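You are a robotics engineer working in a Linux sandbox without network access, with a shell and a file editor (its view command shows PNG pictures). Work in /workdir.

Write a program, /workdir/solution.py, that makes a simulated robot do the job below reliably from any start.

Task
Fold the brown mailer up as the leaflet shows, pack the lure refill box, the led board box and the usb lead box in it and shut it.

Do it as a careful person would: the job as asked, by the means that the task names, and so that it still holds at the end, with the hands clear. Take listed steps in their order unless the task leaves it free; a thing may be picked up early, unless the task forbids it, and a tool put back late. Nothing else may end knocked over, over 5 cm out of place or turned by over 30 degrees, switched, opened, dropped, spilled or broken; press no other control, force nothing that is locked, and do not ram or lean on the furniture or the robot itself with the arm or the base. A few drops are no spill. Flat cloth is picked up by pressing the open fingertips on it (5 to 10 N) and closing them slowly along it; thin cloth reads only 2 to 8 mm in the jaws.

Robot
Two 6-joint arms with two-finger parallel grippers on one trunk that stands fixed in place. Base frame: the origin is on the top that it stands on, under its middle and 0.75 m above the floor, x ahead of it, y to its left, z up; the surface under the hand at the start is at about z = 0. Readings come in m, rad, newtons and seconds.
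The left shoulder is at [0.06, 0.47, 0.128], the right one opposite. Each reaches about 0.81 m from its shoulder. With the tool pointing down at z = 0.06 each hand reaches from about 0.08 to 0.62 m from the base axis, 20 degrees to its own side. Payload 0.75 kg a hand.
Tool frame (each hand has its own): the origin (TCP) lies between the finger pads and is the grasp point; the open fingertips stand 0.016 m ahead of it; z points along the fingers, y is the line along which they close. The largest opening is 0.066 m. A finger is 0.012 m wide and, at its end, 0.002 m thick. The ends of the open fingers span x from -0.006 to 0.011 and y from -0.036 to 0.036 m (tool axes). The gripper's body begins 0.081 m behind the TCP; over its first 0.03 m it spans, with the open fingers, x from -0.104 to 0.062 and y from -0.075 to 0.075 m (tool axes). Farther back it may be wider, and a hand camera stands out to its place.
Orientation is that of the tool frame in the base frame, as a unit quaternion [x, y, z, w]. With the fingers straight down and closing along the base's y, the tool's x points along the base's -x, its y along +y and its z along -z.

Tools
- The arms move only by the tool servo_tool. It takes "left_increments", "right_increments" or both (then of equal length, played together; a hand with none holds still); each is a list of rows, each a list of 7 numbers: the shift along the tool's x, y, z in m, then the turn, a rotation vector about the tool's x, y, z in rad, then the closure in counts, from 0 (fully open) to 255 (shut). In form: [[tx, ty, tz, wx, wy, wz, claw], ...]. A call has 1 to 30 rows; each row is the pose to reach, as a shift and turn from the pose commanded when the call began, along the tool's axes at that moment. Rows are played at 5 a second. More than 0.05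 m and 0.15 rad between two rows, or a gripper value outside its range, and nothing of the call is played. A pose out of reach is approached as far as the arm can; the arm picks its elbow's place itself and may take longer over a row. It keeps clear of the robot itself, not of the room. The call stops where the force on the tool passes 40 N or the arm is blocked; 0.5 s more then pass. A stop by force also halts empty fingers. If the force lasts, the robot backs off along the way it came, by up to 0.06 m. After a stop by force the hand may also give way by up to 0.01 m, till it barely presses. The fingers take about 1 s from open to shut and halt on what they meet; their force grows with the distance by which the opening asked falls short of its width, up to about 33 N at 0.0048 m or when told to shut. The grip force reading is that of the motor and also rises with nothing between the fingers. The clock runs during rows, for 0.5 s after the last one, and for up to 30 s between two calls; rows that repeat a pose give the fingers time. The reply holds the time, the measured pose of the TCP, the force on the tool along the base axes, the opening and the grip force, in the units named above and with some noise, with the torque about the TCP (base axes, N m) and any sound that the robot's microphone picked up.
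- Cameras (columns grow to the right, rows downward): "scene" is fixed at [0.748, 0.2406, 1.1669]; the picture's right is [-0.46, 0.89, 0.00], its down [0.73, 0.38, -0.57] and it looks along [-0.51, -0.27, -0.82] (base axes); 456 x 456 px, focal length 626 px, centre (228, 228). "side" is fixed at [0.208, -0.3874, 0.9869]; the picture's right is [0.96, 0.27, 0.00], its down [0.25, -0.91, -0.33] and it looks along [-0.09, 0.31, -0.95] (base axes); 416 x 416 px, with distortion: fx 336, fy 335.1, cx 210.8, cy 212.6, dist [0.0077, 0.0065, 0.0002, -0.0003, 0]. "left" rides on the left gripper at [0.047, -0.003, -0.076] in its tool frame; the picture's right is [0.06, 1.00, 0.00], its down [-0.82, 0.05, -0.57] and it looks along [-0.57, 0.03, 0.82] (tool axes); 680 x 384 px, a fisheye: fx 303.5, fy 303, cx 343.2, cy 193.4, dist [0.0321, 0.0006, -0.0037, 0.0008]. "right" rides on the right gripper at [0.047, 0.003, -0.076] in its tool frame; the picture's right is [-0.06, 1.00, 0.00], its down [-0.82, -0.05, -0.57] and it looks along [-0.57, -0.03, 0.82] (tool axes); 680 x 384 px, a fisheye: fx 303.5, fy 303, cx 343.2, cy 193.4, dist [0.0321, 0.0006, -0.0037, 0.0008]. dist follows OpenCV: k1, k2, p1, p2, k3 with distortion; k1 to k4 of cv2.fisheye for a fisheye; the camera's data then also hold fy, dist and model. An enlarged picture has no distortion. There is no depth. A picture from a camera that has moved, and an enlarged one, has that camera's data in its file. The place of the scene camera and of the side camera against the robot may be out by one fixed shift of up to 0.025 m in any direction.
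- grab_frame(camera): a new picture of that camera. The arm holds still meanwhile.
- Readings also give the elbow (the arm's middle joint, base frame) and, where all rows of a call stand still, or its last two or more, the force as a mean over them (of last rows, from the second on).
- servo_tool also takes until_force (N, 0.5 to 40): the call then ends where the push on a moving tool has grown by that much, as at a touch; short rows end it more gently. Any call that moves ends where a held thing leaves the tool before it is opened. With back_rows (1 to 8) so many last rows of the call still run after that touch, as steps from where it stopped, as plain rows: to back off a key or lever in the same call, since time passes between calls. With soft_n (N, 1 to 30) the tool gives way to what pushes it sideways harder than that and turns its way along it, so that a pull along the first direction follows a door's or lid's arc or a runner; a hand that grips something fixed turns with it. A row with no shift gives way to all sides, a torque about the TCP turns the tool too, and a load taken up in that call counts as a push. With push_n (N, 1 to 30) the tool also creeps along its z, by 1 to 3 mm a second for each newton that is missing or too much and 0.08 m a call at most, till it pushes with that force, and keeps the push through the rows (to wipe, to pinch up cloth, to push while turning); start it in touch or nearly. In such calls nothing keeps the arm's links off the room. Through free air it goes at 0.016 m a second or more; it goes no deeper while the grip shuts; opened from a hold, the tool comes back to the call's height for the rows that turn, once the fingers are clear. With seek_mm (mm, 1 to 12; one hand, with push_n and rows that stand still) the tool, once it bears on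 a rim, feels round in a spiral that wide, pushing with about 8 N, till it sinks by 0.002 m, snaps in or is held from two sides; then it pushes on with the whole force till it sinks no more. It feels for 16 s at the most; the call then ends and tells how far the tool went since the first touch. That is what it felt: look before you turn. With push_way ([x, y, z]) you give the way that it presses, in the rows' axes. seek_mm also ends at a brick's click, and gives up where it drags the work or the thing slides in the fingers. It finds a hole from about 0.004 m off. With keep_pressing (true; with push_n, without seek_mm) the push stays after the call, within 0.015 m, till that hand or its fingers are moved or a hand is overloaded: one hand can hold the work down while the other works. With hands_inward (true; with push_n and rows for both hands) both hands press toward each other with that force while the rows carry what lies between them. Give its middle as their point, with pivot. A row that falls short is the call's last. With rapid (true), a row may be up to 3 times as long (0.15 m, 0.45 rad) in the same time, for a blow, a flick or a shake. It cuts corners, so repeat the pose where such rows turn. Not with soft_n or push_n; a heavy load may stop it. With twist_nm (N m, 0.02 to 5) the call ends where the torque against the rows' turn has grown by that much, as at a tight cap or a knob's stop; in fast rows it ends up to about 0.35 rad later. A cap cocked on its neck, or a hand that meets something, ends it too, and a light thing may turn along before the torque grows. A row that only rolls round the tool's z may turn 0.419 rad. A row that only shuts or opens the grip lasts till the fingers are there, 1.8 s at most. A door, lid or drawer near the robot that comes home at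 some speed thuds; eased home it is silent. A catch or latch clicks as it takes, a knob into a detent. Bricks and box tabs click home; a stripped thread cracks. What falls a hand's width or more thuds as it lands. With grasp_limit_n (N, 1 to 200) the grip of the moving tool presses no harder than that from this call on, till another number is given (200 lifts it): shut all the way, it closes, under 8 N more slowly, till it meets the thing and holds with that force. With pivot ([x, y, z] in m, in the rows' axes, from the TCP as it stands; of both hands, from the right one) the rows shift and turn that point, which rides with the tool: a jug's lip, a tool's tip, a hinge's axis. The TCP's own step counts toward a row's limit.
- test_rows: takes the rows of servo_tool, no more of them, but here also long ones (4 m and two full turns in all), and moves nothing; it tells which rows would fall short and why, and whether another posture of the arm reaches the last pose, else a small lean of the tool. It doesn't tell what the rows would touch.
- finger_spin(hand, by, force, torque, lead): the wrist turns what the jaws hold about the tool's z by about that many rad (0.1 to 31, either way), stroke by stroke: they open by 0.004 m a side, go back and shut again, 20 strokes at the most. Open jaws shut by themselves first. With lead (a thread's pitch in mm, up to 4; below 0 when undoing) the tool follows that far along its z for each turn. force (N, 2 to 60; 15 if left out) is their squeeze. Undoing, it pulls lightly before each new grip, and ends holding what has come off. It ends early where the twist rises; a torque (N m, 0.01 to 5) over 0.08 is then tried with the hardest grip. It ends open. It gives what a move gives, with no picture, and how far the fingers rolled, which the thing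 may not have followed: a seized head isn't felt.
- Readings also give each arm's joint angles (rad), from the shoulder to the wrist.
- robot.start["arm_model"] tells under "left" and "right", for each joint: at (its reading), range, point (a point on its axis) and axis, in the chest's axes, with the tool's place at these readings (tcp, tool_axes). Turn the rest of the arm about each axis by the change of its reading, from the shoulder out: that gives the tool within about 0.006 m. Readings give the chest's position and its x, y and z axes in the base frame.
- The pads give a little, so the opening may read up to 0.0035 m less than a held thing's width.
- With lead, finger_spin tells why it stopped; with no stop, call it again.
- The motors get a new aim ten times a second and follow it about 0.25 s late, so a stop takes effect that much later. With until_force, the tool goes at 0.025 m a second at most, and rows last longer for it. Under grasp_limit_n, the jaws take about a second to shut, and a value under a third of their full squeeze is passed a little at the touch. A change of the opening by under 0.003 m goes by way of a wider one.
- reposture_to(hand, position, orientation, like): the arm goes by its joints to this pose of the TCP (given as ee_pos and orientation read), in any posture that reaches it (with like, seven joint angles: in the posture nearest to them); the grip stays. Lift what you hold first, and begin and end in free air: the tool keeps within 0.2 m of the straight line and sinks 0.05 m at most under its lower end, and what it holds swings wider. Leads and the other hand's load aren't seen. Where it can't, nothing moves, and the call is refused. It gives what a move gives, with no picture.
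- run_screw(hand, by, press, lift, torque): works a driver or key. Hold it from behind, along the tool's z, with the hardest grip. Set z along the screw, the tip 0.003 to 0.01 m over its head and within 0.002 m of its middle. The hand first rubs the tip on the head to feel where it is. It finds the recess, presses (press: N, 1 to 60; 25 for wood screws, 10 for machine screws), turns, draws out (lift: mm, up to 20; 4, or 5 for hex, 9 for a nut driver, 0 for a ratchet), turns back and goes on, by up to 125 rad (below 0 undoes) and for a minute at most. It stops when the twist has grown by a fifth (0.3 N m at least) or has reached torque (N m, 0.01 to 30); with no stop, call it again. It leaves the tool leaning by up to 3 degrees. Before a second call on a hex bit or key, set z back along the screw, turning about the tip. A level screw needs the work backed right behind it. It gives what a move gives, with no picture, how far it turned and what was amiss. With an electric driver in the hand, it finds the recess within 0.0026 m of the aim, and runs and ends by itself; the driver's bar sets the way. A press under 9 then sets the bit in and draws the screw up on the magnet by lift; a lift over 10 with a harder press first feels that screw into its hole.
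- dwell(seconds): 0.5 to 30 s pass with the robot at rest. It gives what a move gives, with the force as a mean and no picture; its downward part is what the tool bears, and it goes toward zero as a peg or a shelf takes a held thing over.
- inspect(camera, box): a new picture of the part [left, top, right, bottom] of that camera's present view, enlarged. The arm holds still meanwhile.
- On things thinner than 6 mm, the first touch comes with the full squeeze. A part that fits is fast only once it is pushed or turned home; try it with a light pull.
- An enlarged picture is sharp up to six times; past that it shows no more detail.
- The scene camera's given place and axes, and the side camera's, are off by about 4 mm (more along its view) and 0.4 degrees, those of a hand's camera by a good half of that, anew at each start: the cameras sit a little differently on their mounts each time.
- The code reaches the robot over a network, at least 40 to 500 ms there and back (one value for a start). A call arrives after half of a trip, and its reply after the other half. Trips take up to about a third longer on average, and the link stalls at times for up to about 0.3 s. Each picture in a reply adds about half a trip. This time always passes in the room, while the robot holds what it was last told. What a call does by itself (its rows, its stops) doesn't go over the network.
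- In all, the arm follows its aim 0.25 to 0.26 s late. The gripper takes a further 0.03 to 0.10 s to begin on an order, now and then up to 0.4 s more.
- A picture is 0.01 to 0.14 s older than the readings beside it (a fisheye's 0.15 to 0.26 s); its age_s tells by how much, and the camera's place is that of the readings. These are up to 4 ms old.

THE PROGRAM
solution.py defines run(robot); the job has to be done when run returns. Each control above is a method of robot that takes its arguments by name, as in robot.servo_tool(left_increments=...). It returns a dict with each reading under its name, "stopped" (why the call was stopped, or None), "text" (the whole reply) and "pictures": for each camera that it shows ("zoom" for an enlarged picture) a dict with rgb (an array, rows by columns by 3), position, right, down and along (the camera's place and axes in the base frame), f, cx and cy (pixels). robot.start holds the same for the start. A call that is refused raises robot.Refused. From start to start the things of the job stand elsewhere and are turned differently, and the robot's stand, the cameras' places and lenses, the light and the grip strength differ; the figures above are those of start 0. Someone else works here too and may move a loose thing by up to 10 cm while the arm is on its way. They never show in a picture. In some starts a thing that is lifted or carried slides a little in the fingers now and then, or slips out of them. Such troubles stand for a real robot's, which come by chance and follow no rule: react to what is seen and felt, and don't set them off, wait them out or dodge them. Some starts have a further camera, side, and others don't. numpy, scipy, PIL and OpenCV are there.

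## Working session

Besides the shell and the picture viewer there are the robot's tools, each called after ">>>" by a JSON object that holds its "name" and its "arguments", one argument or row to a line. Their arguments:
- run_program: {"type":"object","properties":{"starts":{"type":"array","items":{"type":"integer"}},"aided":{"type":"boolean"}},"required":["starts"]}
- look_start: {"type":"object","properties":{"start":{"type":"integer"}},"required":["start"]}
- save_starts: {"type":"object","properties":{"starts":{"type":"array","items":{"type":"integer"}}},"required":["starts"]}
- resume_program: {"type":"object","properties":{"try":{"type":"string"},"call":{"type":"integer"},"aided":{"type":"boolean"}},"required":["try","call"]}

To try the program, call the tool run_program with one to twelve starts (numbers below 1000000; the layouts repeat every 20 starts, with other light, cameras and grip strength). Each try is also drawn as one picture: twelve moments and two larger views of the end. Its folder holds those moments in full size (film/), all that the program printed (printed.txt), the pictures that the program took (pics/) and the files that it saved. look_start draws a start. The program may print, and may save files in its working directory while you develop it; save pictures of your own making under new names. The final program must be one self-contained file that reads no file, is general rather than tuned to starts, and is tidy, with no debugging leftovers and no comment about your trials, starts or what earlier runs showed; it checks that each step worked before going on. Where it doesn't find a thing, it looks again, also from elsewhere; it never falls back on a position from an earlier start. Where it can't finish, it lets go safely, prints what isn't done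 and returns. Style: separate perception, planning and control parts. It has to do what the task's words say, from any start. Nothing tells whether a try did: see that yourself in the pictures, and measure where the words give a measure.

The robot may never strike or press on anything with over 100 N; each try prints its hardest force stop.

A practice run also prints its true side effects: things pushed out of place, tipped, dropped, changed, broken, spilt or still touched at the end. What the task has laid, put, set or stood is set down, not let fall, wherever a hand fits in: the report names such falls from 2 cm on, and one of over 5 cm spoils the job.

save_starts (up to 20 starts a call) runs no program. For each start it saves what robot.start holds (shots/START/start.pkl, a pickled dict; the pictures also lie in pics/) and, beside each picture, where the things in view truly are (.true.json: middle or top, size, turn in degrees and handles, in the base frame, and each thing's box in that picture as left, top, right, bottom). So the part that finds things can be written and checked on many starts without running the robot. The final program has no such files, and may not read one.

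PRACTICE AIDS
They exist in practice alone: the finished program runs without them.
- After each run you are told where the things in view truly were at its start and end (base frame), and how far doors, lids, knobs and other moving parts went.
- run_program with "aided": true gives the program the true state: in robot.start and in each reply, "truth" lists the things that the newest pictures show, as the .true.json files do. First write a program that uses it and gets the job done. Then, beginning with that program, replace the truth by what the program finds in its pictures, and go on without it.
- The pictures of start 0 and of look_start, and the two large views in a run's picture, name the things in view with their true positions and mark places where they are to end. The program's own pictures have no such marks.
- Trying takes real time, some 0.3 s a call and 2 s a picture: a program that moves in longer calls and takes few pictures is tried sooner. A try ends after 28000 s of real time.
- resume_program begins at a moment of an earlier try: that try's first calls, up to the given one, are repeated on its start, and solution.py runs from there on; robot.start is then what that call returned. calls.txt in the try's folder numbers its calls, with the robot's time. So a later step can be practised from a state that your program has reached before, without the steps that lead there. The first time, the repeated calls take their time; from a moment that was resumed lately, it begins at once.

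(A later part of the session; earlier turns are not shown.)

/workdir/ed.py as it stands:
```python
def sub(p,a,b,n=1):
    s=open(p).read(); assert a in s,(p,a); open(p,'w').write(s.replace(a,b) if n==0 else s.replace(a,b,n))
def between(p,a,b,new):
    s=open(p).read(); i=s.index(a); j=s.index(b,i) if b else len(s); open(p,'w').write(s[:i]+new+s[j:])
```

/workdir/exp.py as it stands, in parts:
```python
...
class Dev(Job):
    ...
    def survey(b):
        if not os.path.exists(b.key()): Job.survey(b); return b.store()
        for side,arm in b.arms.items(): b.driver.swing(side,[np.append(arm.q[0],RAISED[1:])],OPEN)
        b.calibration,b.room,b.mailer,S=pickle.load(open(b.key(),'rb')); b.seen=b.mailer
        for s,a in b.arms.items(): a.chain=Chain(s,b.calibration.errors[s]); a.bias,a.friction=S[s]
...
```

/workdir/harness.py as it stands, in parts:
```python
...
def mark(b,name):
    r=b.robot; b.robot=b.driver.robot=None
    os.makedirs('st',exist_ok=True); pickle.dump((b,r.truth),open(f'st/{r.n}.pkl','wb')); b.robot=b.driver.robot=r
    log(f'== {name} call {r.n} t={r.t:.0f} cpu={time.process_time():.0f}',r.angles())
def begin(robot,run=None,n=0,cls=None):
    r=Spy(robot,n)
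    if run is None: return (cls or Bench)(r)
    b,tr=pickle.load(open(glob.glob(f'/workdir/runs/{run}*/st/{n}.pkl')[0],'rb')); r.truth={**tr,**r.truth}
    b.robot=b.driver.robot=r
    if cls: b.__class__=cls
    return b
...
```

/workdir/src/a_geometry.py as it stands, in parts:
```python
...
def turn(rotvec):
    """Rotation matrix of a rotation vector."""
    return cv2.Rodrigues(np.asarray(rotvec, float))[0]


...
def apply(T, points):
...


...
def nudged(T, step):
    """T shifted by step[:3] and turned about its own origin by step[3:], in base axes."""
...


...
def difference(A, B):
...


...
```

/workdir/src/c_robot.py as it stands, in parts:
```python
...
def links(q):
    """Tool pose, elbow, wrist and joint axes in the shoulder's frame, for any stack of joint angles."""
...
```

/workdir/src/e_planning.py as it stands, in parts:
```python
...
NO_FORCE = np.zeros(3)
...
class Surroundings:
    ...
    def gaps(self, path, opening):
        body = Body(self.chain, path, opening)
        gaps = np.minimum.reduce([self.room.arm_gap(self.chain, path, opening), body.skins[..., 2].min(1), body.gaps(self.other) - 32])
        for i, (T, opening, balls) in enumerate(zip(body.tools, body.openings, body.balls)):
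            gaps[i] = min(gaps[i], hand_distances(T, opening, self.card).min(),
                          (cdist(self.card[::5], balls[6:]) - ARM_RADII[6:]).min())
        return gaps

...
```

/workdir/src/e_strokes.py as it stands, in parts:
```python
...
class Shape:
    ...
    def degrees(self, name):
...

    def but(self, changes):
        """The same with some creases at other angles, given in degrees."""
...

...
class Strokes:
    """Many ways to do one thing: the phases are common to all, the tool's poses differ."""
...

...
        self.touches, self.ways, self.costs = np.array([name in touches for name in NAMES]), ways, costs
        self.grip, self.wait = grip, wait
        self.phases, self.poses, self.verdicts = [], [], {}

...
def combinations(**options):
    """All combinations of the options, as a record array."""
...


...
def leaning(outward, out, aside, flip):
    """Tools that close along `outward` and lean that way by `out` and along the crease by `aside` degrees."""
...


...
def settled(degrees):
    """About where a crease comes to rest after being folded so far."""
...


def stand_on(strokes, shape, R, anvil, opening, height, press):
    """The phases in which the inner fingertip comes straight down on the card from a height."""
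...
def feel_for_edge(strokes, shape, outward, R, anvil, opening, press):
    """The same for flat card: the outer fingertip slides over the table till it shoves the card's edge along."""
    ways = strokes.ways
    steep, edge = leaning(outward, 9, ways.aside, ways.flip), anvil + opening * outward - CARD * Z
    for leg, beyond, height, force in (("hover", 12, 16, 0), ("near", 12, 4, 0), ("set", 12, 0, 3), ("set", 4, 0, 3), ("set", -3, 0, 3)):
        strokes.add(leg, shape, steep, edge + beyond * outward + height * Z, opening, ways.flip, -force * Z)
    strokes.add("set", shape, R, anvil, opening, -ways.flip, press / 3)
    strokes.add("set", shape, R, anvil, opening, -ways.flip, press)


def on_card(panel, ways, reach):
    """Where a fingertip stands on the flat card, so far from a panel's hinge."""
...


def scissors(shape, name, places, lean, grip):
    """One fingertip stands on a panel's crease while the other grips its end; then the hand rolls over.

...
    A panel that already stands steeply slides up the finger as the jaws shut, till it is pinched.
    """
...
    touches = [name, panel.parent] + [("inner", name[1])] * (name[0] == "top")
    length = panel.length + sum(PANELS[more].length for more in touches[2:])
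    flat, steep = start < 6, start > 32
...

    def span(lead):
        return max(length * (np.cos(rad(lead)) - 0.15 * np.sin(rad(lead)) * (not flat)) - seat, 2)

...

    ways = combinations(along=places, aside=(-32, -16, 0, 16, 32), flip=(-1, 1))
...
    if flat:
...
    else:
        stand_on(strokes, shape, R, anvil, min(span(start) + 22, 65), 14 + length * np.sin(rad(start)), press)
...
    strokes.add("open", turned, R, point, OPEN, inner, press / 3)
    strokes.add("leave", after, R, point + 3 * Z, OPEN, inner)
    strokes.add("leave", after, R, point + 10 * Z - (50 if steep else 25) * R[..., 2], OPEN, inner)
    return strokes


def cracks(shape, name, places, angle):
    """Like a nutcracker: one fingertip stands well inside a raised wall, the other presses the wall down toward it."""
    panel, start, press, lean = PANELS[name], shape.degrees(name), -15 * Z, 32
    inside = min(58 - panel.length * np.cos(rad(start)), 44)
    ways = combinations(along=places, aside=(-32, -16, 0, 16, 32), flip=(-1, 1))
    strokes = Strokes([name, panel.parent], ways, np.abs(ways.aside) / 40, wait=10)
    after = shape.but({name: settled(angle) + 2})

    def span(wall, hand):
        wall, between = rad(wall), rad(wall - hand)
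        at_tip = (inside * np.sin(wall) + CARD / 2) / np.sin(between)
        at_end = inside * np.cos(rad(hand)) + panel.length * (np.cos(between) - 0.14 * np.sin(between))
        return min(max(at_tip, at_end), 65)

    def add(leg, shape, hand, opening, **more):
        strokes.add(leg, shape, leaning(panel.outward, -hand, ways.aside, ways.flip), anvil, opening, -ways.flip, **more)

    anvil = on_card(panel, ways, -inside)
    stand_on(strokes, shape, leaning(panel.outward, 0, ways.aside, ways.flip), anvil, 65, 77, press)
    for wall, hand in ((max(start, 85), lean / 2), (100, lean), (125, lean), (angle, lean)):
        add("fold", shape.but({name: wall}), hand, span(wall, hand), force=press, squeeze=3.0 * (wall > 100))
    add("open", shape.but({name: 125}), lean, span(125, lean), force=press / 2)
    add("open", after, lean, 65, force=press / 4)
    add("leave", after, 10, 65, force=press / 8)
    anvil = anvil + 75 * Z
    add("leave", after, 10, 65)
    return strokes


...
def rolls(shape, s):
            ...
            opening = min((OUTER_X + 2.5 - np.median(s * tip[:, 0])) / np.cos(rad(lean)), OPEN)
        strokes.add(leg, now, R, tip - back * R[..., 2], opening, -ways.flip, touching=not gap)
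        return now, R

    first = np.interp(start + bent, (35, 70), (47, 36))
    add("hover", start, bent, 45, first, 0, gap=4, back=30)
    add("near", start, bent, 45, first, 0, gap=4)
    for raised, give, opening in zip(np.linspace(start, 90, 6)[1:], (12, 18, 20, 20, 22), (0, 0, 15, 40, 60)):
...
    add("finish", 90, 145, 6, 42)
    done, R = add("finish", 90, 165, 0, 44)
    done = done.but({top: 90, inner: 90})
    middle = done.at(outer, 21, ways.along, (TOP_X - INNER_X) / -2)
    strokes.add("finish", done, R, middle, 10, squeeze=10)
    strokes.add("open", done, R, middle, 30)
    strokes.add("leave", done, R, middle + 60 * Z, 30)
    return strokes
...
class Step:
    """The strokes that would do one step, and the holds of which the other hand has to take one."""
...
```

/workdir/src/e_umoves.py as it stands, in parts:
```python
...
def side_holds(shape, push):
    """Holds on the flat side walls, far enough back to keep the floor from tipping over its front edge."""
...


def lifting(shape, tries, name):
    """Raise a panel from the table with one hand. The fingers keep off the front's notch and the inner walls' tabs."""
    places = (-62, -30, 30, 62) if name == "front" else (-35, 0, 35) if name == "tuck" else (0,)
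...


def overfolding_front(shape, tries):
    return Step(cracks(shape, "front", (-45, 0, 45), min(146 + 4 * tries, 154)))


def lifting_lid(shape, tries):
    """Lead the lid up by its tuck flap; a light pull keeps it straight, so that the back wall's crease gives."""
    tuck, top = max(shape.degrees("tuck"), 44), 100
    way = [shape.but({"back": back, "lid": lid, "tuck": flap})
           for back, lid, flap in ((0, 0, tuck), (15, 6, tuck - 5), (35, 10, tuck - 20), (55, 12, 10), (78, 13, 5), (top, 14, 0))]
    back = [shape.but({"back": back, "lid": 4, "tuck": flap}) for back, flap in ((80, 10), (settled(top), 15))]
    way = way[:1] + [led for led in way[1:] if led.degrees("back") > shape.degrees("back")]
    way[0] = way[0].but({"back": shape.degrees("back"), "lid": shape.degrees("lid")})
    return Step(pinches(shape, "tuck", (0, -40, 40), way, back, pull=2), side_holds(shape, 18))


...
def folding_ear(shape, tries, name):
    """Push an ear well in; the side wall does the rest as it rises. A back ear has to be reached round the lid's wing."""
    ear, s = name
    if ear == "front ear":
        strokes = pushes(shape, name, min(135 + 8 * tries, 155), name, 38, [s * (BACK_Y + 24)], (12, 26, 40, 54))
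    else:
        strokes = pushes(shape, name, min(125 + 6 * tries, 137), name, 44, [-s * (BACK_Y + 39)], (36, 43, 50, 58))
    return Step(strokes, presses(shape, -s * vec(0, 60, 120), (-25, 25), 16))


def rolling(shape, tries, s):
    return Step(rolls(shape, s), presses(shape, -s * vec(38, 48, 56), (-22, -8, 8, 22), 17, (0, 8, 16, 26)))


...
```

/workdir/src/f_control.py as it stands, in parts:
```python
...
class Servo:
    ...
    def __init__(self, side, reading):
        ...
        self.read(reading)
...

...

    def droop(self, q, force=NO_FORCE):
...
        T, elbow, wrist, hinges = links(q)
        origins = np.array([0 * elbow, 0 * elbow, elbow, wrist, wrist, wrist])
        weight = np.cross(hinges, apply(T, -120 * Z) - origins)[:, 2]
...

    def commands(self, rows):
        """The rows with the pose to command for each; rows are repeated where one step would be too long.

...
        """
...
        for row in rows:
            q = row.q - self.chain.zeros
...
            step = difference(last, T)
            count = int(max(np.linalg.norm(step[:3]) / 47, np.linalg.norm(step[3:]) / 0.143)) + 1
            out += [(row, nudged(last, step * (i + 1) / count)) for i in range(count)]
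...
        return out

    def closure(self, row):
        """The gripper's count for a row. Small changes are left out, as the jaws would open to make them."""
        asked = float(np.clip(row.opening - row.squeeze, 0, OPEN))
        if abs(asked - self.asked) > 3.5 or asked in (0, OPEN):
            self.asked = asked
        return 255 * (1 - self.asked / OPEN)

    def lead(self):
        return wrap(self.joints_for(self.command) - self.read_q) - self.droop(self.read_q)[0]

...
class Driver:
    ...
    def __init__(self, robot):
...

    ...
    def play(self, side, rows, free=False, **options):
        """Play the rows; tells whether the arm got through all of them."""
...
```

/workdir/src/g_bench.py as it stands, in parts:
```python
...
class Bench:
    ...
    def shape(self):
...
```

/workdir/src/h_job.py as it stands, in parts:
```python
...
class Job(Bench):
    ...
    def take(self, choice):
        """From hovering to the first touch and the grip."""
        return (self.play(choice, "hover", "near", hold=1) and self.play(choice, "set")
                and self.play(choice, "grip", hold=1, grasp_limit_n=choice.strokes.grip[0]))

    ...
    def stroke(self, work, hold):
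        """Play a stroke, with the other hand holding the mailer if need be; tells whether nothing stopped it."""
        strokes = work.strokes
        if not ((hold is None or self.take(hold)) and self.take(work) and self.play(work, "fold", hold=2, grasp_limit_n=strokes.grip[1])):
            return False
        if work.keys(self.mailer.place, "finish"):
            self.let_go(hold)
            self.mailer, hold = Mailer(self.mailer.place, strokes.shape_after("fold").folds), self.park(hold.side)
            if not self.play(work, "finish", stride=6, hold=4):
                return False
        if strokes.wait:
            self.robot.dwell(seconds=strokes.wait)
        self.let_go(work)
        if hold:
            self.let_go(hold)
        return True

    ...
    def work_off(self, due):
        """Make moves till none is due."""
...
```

```bash
cd /workdir; for d in runs/033*; do echo $d; cut -c1-200 $d/out.txt; done
```

```text
runs/033_start4
== cal call 2 t=5 cpu=1 |  | [269, -150, 2] 112 t0
 plan ('lift', 'front') 0.37 R:alo=-62,asi=0,fli=-1 1s
  [5] glance sh0.96 mv [ 0.6 -1.4 -0.1]
[7] slid r tip [ 59.9 -79.2   4.8] err [-3.8 -0.7 -0.1] F [  4. -11.   2.] op 66.1
      tilt 8.56 gf 0.0
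[8] A r tip [ 60.  -78.4   1.1] err [-3.6  5.5 -0.9] F [ 6. -8. 15.] op 65.7
      tilt 1.89 gf 0.1
[9] g1 r tip [ 59.8 -78.    1.1] err [-3.7  5.9 -0.9] F [ 2. -4. 11.] op 64.8
      tilt 1.99 gf 6.1
[10] r0.12 r tip [ 59.7 -78.    1.7] err [-3.9  5.7 -1.4] F [ 5. -8. 15.] op 64.8
      tilt 0.53 gf 6.3
[11] r0.25 r tip [ 59.7 -77.7   3.2] err [-3.9  5.8 -1.2] F [  5. -10.  16.] op 64.9
      tilt -1.6 gf 6.1
[12] g2 r tip [ 59.2 -78.4   3.8] err [-4.4  5.1 -1.1] F [  6. -10.  14.] op 59.6
      tilt -2.74 gf 15.4
[13] r0.6 r tip [ 58.3 -74.2   5.8] err [-5.2  8.7 -2.1] F [ 5. -6. 16.] op 52.8
      tilt -7.07 gf 0.0
[14] r1 r tip [ 58.  -71.5   8.5] err [-5.5 10.8 -3.5] F [ 5. -5. 14.] op 49.8
      tilt -13.56 gf 0.0
    snap 15 |  | [258, -156, 2] 112 t0
[16] end r tip [ 57.6 -62.   20.5] err [-6.3  9.9 -7.8] F [-4.  2. 26.] op 47.8
      tilt -46.45 gf 0.0
    snap 17 |  | [257, -157, 2] 112 t0
  [20] glance sh0.98 mv [-0.7 11.8 -0.3] FW~1
==  call 20 t=38 cpu=4 |  | [257, -156, 2] 112 t0
 plan ('heave', ('outer', 1)) 0.34 L:lea=15,asi=0,fli=1 R:x=-20,y=0,azi=0,lea=0,rol=315 0s
  [24] glance sh0.97 mv [ 0.5  1.4 -0. ]
[27] grip r tip [-20.3   1.4   2. ] err [-1.4  2.4 -1. ] F [ 1.  3. 20.] op 0.1
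   TEXT 30 ['stopped in row 4 (right hand): the force on the tool passed its limit at 40 N (the readings are from after the stop); the commanded pose is now the measured one']
[30] grip STOPPED l tip [188.9  -4.1   9.3] err [0. 0. 0.] F [21.  0.  7.] op 66.0
  [35] glance sh0.93 mv [-2.5 -3.7  0.1] ROW~0
==  call 35 t=61 cpu=6 |  | [262, -157, 2] 112 t0
 plan ('heave', ('outer', 1)) 0.34 L:lea=15,asi=0,fli=-1 R:x=-20,y=0,azi=0,lea=0,rol=225 0s
  [39] glance sh0.86 mv [-1.3  0.7  0.1]
[42] grip r tip [-21.6  -2.    2.2] err [-0.4 -0.7 -0.8] F [-2. -1. 31.] op 0.2
[45] grip l tip [184.9  -0.9  10.1] err [-6.5 -2.7  0.9] F [27. -1.  5.] op 66.1
[46] fold l tip [142.3  -0.9 102.8] err [-2.8 -2.7 -7.1] F [ 9. -0.  2.] op 66.0
    snap 47 | RIW=-27 ROW=65 RWT=-8 | [263, -159, 2] 112 t0
  [52] glance sh0.81 mv [-2.1 -0.4  0.1] BAD RIW=0/-10 ROW~1
== ROW=27 call 52 t=96 cpu=7 | RIW=-10 ROW=31 | [263, -159, 2] 112 t0
 plan ('heave', 'front') 1.71 R:lea=15,asi=0,fli=1 L:x=-30,y=40,azi=30,lea=46,rol=45 0s
  [56] glance sh0.96 mv [-0.2  0.1 -0.1]
[59] grip l tip [-26.8  39.5   3.5] err [ 2.8 -2.1 -2.5] F [-8. -1. 26.] op 0.0
   TEXT 62 ['stopped in row 3 (left hand): the force on the tool passed its limit at 40 N (the readings are from after the stop); the commanded pose is now the measured one']
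[62] grip STOPPED r tip [-30.9 -80.9   9.4] err [0. 0. 0.] F [-1.  3.  2.] op 65.5
  [67] glance sh0.88 mv [ 7.   5.8 -1.2] BAD ROW=23/29 FW~1
== ROW=23 call 67 t=118 cpu=8 | RIW=-10? ROW=29 | [255, -154, 2] 111 t0
 plan ('heave', 'front') 1.46 R:lea=15,asi=0,fli=1 L:x=-30,y=40,azi=30,lea=46,rol=45 0s
  [71] glance sh0.96 mv [ 0.4  0.  -0. ] BAD ROW=23/29
[74] grip l tip [-26.1  41.    3.7] err [ 3.5 -0.5 -2.3] F [-10.   0.  27.] op 0.1
   TEXT 77 ['stopped in row 3 (left hand): the force on the tool passed its limit at 40 N (the readings are from after the stop); the commanded pose is now the measured one']
[77] grip STOPPED r tip [-31.4 -83.1   9.1] err [0. 0. 0.] F [0. 1. 1.] op 65.4
  [82] glance sh0.88 mv [ 9.1  4.2 -0.9] BAD ROW=23/28 FW~1
== ROW=23 call 82 t=137 cpu=10 | RIW=-10? ROW=28 | [247, -147, 2] 110 t0
 slide R:x=40,y=20,azi=0,lea=0,rol=240 [ 248.9 -147.5  110.1] -> [ 268.9 -107.5  110.1] 3
  [85] glance sh0.89 mv [-0.  -1.6 -0.4] BAD ROW=24/28 RIW=0/-12
[88] grip r tip [38.7 17.6  2.3] err [-0.4 -0.8 -0.7] F [ 1.  1. 22.] op 0.0
  [92] glance sh0.83 mv [-5.9  8.8 -0.1] BAD ROW=22/28 RIW=0/-12 FW~0 ROW~90
 plan ('heave', 'back') 1.29 R:lea=15,asi=15,fli=1 L:x=0,y=12,azi=0,lea=16,rol=315 3s
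   TEXT 93 ['left hand out of reach, approached as far as the arm can: row 13 (row 13: the arm would meet the other arm; short by 0.02 m and 0.087 rad)']
  no travel ['left', 'right'] ((25,),)
  [100] glance sh0.96 mv [ 1.   0.1 -0.2] BAD ROW=22/28
[103] grip l tip [-1.7 11.6  2.5] err [-3.   0.7 -1.8] F [-14.   1.  17.] op 0.1
[106] grip r tip [  0.2 239.   11.1] err [ -1.5 -13.7   0.6] F [ 2. 11.  0.] op 66.1
[107] fold r tip [  2.3 161.8 180.7] err [ 0.8 -9.3 -4.4] F [-4.  1. -2.] op 65.6
    snap 108 | RIW=-12? ROW=28 | [273, -105, 2] 111 t0
  [113] glance sh0.94 mv [  5.6 -13.3   0.8] BAD ROW=22/28 BW~0
== ROW=22 call 113 t=206 cpu=15 | RIW=-12? ROW=28 | [272, -106, 2] 111 t0
 plan ('heave', 'back') 1.34 R:lea=15,asi=0,fli=1 L:x=0,y=12,azi=0,lea=16,rol=315 0s
  [117] glance sh0.99 mv [ 0.5 -0.2 -0.1] BAD ROW=22/28
[120] grip l tip [-0.8 10.7  2.6] err [-2.  -0.1 -1.7] F [-13.   0.  16.] op 0.1
[123] grip r tip [  2.6 236.7  10.7] err [  0.9 -16.1   1.3] F [-2. 12.  1.] op 66.0
[124] fold r tip [ -2.3 160.4 180.4] err [ -3.7 -10.8  -5.1] F [-3.  2. -3.] op 65.7
    snap 125 | RIW=-12? ROW=28 | [286, -93, 2] 111 t0
  [130] glance sh0.94 mv [  6.8 -15.4   0.8] BAD ROW=23/28 BW~0
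== ROW=23 call 130 t=235 cpu=17 | RIW=-12? ROW=28 | [284, -94, 2] 111 t0
runs/033_start8
== cal call 2 t=4 cpu=1 |  | [206, -16, 2] -109 t0
 plan ('heave', ('outer', -1)) 0.09 L:lea=28,asi=0,fli=1 R:x=-10,y=0,azi=0,lea=0,rol=315 1s
  [6] glance sh0.99 mv [ 0.2 -1.2 -0. ]
[9] grip r tip [-6.7 -1.5  1.8] err [ 2.  -0.5 -1.2] F [-6. -2. 25.] op 0.1
[12] grip l tip [-192.6    2.    15.9] err [ 1.9  0.2 -0.7] F [-16.  -2.   3.] op 66.0
[13] fold l tip [-141.7   -4.7  114.7] err [ 6.3 -6.2 -2.2] F [-1. -1. -2.] op 66.0
    snap 14 |  | [205, -19, 2] -109 t0
  [19] glance sh0.95 mv [3.1 0.7 0. ] LOW~1
==  call 19 t=37 cpu=3 |  | [205, -20, 2] -109 t0
 plan ('heave', ('outer', -1)) 0.1 L:lea=28,asi=0,fli=1 R:x=-10,y=0,azi=0,lea=0,rol=45 0s
  [24] glance sh0.97 mv [0.5 0.5 0. ]
[27] grip r tip [-5.5  0.7  1.8] err [ 3.1 -0.6 -1.2] F [-5. -3. 27.] op 0.1
[30] grip l tip [-193.3    1.4   16. ] err [ 1.2 -0.3 -0.6] F [-23.  -4.   6.] op 66.1
[31] fold l tip [-140.7   -7.4  112.7] err [ 7.3 -8.7 -4.2] F [-1. -2. -2.] op 66.0
    snap 32 | LIW=2 LOW=48 LWT=7 | [205, -22, 2] -109 t0
  [37] glance sh0.91 mv [2.4 1.2 0. ] LOW~1
== LOW=18 call 37 t=73 cpu=5 | LIW=-4 LOW=20 | [205, -22, 2] -109 t0
 plan ('heave', 'back') 0.54 R:lea=15,asi=15,fli=-1 L:x=0,y=12,azi=0,lea=0,rol=270 0s
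   TEXT 38 ['left hand out of reach, approached as far as the arm can: row 12 (row 12: the arm would meet the other arm; short by 0.01 m and 0.157 rad)']
  no travel ['left', 'right'] ((25,),)
  [45] glance sh0.93 mv [-0.3  0.9 -0.1]
[48] grip l tip [1.8 9.  2.5] err [ 1.7 -1.3 -0.5] F [ 3.  3. 30.] op 0.1
[51] grip r tip [  4.4 247.7  11. ] err [ 5.7 -5.6 -0.1] F [-4. 22.  2.] op 66.1
[52] fold r tip [ -1.7 153.8 174. ] err [ -0.8 -17.5 -11.8] F [-2.  1. -2.] op 66.0
    snap 53 | LIW=-4? LOW=20 | [200, -21, 2] -109 t0
  [58] glance sh0.95 mv [ 0.4 -4.5 -0.4] BW~0
== LOW=18 call 58 t=123 cpu=7 | LIW=-4? LOW=20 | [200, -21, 2] -109 t0
 plan ('heave', 'back') 0.49 R:lea=15,asi=0,fli=-1 L:x=0,y=12,azi=0,lea=0,rol=270 0s
  [62] glance sh0.94 mv [ 0.4 -0.4 -0. ]
[65] grip l tip [0.6 8.7 2.6] err [ 0.5 -1.5 -0.4] F [ 3.  3. 27.] op 0.1
   TEXT 68 ['stopped in row 4 (left hand): the force on the tool passed its limit at 40 N (the readings are from after the stop); the commanded pose is now the measured one']
[68] grip STOPPED r tip [  0.8 241.1   9. ] err [0. 0. 0.] F [ 5. -3.  0.] op 66.0
  [73] glance sh0.97 mv [  2.5 -14.7   0.8] BW~0
== LOW=17 call 73 t=143 cpu=8 | LIW=-4? LOW=20 | [185, -18, 2] -109 t0
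 slide R:x=40,y=20,azi=0,lea=0,rol=240 [ 184.9  -25.7 -108.7] -> [ 204.9   54.3 -108.7] 5
  [76] glance sh0.98 mv [-1.7 -2.3  0.1]
[79] grip r tip [36.9 23.9  2. ] err [-2.1  5.1 -1. ] F [ 1. -1. 13.] op 0.0
  [83] glance sh0.94 mv [ 9.3  4.5 -1.3] FW~0
 plan ('heave', 'front') 1.78 L:lea=42,asi=0,fli=1 R:x=-30,y=40,azi=0,lea=0,rol=315 3s
  [88] glance sh0.85 mv [0.7 0.8 0.2] BAD LIW=0/-4
[91] grip r tip [-30.5  43.1   1.5] err [-1.6  3.8 -1.5] F [-8. -2. 24.] op 0.0
   TEXT 94 ['stopped in row 5 (right hand): the force on the tool passed its limit at 40 N (the readings are from after the stop); the commanded pose is now the measured one']
[94] grip STOPPED l tip [-40.3 -78.6  26.3] err [0. 0. 0.] F [ -1. -15.   1.] op 65.7
  [99] glance sh0.87 mv [ 0.4 17.5 -2.4] BAD LIW=0/-4 FW~1
== LOW=17 call 99 t=195 cpu=14 | LIW=-4 LOW=19 | [224, 43, 2] -112 t0
 slide R:x=40,y=20,azi=0,lea=0,rol=240 [ 223.1   36.7 -112.2] -> [ 223.1   96.7 -112.2] 4
  [103] glance sh0.98 mv [-0.2 -0.8  0. ]
[106] grip r tip [40.5 17.   1.9] err [ 1.4 -1.5 -1.1] F [-3. -2. 10.] op 0.1
  [110] glance sh0.87 mv [ 9.5 10.2 -1.8] FW~0
 plan ('heave', 'front') 1.08 L:lea=15,asi=0,fli=-1 R:x=-30,y=40,azi=60,lea=32,rol=0 8s
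  [114] glance sh0.93 mv [ 4.9 -0.   0.1]
[117] grip r tip [-28.4  40.7   2.8] err [ 0.9 -0.9 -2.3] F [-15.  -2.  28.] op 0.1
   TEXT 120 ['stopped in row 5 (right hand): the force on the tool passed its limit at 40 N (the readings are from after the stop); the commanded pose is now the measured one']
[120] grip STOPPED l tip [-27.1 -77.2   9.9] err [0. 0. 0.] F [-0. -0.  0.] op 65.9
  [125] glance sh0.94 mv [ 1.4 10.8 -1.8] FW~1
== LOW=17 call 125 t=254 cpu=23 | LIW=-4? LOW=19 | [238, 81, 2] -115 t0
```

```bash
cd /workdir
cat > /tmp/e1.py <<'E'
from ed import *
p='src/e_strokes.py'
between(p,'def heaves(','def cracks(','')
sub(p,'''    def __init__(self, touches, ways, costs, grip=200, wait=0):
        """grip limits the jaws' force; wait is how many seconds the crease is held at its farthest."""''','''    def __init__(self, touches, ways, costs, grip=(200, 200), wait=0):
        """grip limits the jaws' force as they take hold, and afterward; wait is how many seconds the crease is held."""''')
between(p,'def scissors(','def cracks(','''def scissors(shape, name, places, lean, grip):
    """One fingertip stands on a panel's crease while the other grips its end; then the hand rolls over.

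    A flat panel is taken gently, and gripped harder once the hand's weight is on the inner finger; the hand drags
    the card a little, so that the table's friction keeps it against the outer finger.
    A panel that already stands steeply slides up the finger as the jaws shut, till it is pinched.
    """
    panel, start, press = PANELS[name], shape.degrees(name), -15 * Z
    touches = [name, panel.parent] + [("inner", name[1])] * (name[0] == "top")
    length = panel.length + sum(PANELS[more].length for more in touches[2:])
    flat, steep = start < 6, start > 32
    seat = length - OPEN if flat and length > 60 else max(length * np.cos(rad(start)) - 59.5, -0.8)
    after = shape.but({name: settled(lean + (78 if steep else start))})

    def span(lead):
        return max(length * (np.cos(rad(lead)) - 0.15 * np.sin(rad(lead)) * (not flat)) - seat, 2)

    def add(leg, angle, drag=0.0):
        lead = start + (90 - start) * steep * angle / lean
        turned, rolled = shape.but({name: lead + angle}), turn(panel.axis * rad(angle)) @ R
        point = anvil + 2.3 * np.sin(rad(angle)) * Z
        strokes.add(leg, turned, rolled, point, span(lead), inner, press - drag * flat * panel.outward, 12)
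        return turned, rolled, point, span(lead)

    ways = combinations(along=places, aside=(-32, -16, 0, 16, 32), flip=(-1, 1))
    strokes = Strokes(touches, ways, np.abs(ways.aside) / 40, grip=(6.5 if flat else grip, grip))
    R, inner = leaning(panel.outward, 2.0 * flat, ways.aside, ways.flip), -ways.flip
    anvil = on_card(panel, ways, seat - 6 * flat)
    if flat:
        feel_for_edge(strokes, shape, panel.outward, R, anvil, span(0), press)
        for angle, drag in [(0, 0)] * 4 + [(2, 3), (4, 6)]:
            add("grip", angle, drag)
        for angle in (4, 4, 8, 12, 17):
            add("fold", angle, 6)
    else:
        stand_on(strokes, shape, R, anvil, min(span(start) + 22, 65), 14 + length * np.sin(rad(start)), press)
        add("grip", 0)
        add("fold", lean / 3)
    add("fold", lean * 2 / 3)
    turned, R, point, opening = add("fold", lean)
    strokes.add("open", turned, R, point, opening, inner, press / 3)
    strokes.add("open", turned, R, point, OPEN, inner, press / 3)
    strokes.add("leave", after, R, point + 3 * Z, OPEN, inner)
    strokes.add("leave", after, R, point + 10 * Z - (50 if steep else 25) * R[..., 2], OPEN, inner)
    return strokes


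''')
sub(p,'(("hover", 10, 16, 0), ("near", 10, 4, 0), ("set", 10, 0, 4), ("set", 2, 0, 4), ("set", -6, 0, 4))','(("hover", 12, 16, 0), ("near", 12, 4, 0), ("set", 12, 0, 3), ("set", 4, 0, 3), ("set", -3, 0, 3))')
sub(p,"shape.degrees(name), -17 * Z, 32","shape.degrees(name), -15 * Z, 32")
sub(p,'''        add("fold", raised, bent + give, 48 - raised / 12, 35, opening)
    add("fold", 90, min(bent + 44, 95), 33, 39)
    add("fold", 90, 104, 26, 40)
''','''        add("fold", raised, bent + give, 48 - raised / 12, 40 - raised / 5, opening)
    add("fold", 90, min(bent + 44, 95), 35, 22)
    add("fold", 90, 104, 26, 26)
''')
sub(p,'add("finish", 90, 125, 16, 40)','add("finish", 90, 125, 16, 36)')
p='src/e_umoves.py'
between(p,'def heaving(','def overfolding_front(','')
sub(p,'''    lean = 45 if shape.degrees(name) > 32 else 52
    return Step(scissors(shape, name, places, lean, grip=(12, 15, 10)[tries % 3] if shape.degrees(name) < 6 else 16))''','''    flat = (10 if name[0] == "top" else 13) + (0, 3, -2)[tries % 3]
    lean, grip = (45, 25) if shape.degrees(name) > 32 else (52, flat if shape.degrees(name) < 6 else 16)
    return Step(scissors(shape, name, places, lean, grip))''')
sub(p,"side_holds(shape, 20))","side_holds(shape, 18))")
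sub(p,"(-22, -8, 8, 22), 20, (0, 8, 16, 26))","(-22, -8, 8, 22), 17, (0, 8, 16, 26))")
sub(p,"(-25, 25), 18))","(-25, 25), 16))")
p='src/h_job.py'
sub(p,'''self.play(choice, "grip", hold=2, grasp_limit_n=choice.strokes.grip))''','''self.play(choice, "grip", hold=1, grasp_limit_n=choice.strokes.grip[0]))''')
sub(p,"grasp_limit_n=strokes.grip))","grasp_limit_n=strokes.grip[1]))")
p='src/f_control.py'
between(p,'    def droop(self','    def closure(','''    def droop(self, q, force=NO_FORCE):
        """How far the command must lead the joints to carry the hand, and how far to push with this force."""
        T, elbow, wrist, hinges = links(q)
        origins = np.array([0 * elbow, 0 * elbow, elbow, wrist, wrist, wrist])
        weight = np.cross(hinges, apply(T, -120 * Z) - origins)[:, 2]
        return self.SAG * weight + self.bias, np.cross(hinges, apply(T, TIP * Z) - origins) @ force / self.STIFFNESS

    def commands(self, rows):
        """The rows with the pose to command for each; rows are repeated where one step would be too long.

        A joint's friction opposes its motion or, while it stands, any change of the push.
        """
        out, before, pushed, last = [], self.aim if self.push.any() else self.read_q, self.push, self.command
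        for row in rows:
            q = row.q - self.chain.zeros
            sag, strain = self.droop(q, row.force)
            self.slack = np.clip(self.slack + (q - before + 0.4 * self.droop(q, row.force - pushed)[1]) / 0.0015, -1, 1)
            T = self.chain.nominal @ links(q + sag + strain + self.friction * self.slack)[0]
            step = difference(last, T)
            count = int(max(np.linalg.norm(step[:3]) / 47, np.linalg.norm(step[3:]) / 0.143)) + 1
            out += [(row, nudged(last, step * (i + 1) / count)) for i in range(count)]
            before, pushed, last = q, row.force, T
        return out

''')
sub(p,"- self.droop(self.read_q)","- self.droop(self.read_q)[0]")
sub('src/e_planning.py',"body.gaps(self.other) - 15]","body.gaps(self.other) - 32]")
E
python3 /tmp/e1.py; V=1 timeout 500 python3 mock.py 8 | cut -c1-150
cat > solution.py <<'E'
import sys; sys.path.insert(0,'/workdir')
from exp import *
@guarded
def run(robot):
    b=begin(robot,cls=Dev); b.snaps=True; b.survey(); mark(b,'cal'); b.work_off(wall_moves)
E
```

```text
 plan ('lift', 'front') 0.21 R:alo=62,asi=0,fli=1 1s t=6
 plan ('lift', 'front') 0.26 R:alo=62,asi=0,fli=1 0s t=24
 plan ('lift', 'front') 0.62 L:alo=30,asi=16,fli=1 0s t=40
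 plan ('overfold', 'front') 0.0 R:alo=0,asi=0,fli=1 0s t=67
 plan ('lift', ('top', -1)) 0.99 L:alo=0,asi=0,fli=-1 0s t=91
 plan ('lift', 'tuck') 0.0 R:alo=35,asi=0,fli=-1 0s t=112
 plan ('lift', 'tuck') 0.0 R:alo=35,asi=0,fli=-1 0s t=135
 slide R:alo=40,asi=0,fli=1 [ 206.  -16. -109.] -> [286. 104.  21.] 14
 plan ('lift', ('top', 1)) 0.0 L:alo=0,asi=0,fli=1 2s t=170
 slide L:alo=40,asi=0,fli=1 [286. 104.  21.] -> [226. 144. -49.] 8
 plan ('lift', 'back') 0.34 L:alo=-40,asi=0,fli=1 R:x=145,y=0,azi=330,lea=24,rol=45 3s t=209
 plan ('overfold', 'back') 0.88 L:azi=105,lea=72,rol=225,fol=0,alo=58 R:x=145,y=0,azi=0,lea=36,rol=45 1s t=250
 slide R:alo=-40,asi=0,fli=1 [226. 144. -49.] -> [ 246.   64. -129.] 9
 plan ('fold', ('back ear', -1)) 0.66 L:azi=180,lea=58,rol=45,fol=0.25,alo=95.5 R:x=60,y=-25,azi=0,lea=0,rol=270 5s t=300
 plan ('fold', ('back ear', 1)) 1.6 R:azi=345,lea=36,rol=225,fol=0.25,alo=-95.5 L:x=-120,y=-25,azi=0,lea=0,rol=180 0s t=330
 plan ('fold', ('front ear', -1)) 0.45 L:azi=180,lea=26,rol=0,fol=0,alo=-80.5 R:x=60,y=-25,azi=0,lea=0,rol=270 0s t=359
 plan ('fold', ('front ear', 1)) 1.13 R:azi=135,lea=12,rol=90,fol=0.25,alo=80.5 L:x=-120,y=-25,azi=180,lea=16,rol=0 1s t=383
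 slide L:alo=40,asi=0,fli=1 [ 246.   64. -129.] -> [146.  84. 141.] 13
 plan ('roll', ('inner', -1)) 0.12 R:alo=-12,asi=0,fli=-1 L:x=56,y=-22,azi=0,lea=0,rol=270 4s t=429
 slide L:alo=40,asi=0,fli=1 [146.  84. 141.] -> [266.  84.  71.] 8
 plan ('roll', ('inner', 1)) 0.13 L:alo=12,asi=0,fli=1 R:x=-56,y=-8,azi=0,lea=0,rol=270 4s t=492
8 ok [266.  84.  71.] slides 5 sim 536 cpu 35 0.2 0.3 0.6 0.0 1.0 0.0 0.0 0.0 0.3 0.9 0.7 1.6 0.5 1.1 0.1 0.1
```

```bash
cd /workdir; wc -l src/*.py; cat solution.py; ls
```

```text
   116 src/a_geometry.py
    87 src/b_mailer.py
   173 src/c_robot.py
   507 src/d_vision.py
   199 src/e_planning.py
   436 src/e_strokes.py
    84 src/e_tslides.py
    88 src/e_umoves.py
   145 src/f_control.py
   232 src/g_bench.py
   119 src/h_job.py
  2186 total
import sys; sys.path.insert(0,'/workdir')
from exp import *
@guarded
def run(robot):
    b=begin(robot,cls=Dev); b.snaps=True; b.survey(); mark(b,'cal'); b.work_off(wall_moves)
__pycache__
ctl.py
dev.py
ed.py
exp.py
harness.py
id1.py
lib.py
mock.py
my
o
ortho.py
pics
runs
shots
solution.py
src
start0
t1.py
t2.py
t3.py
t4.py
t5.py
t6.py
t7.py
t8.py
t9.py
```

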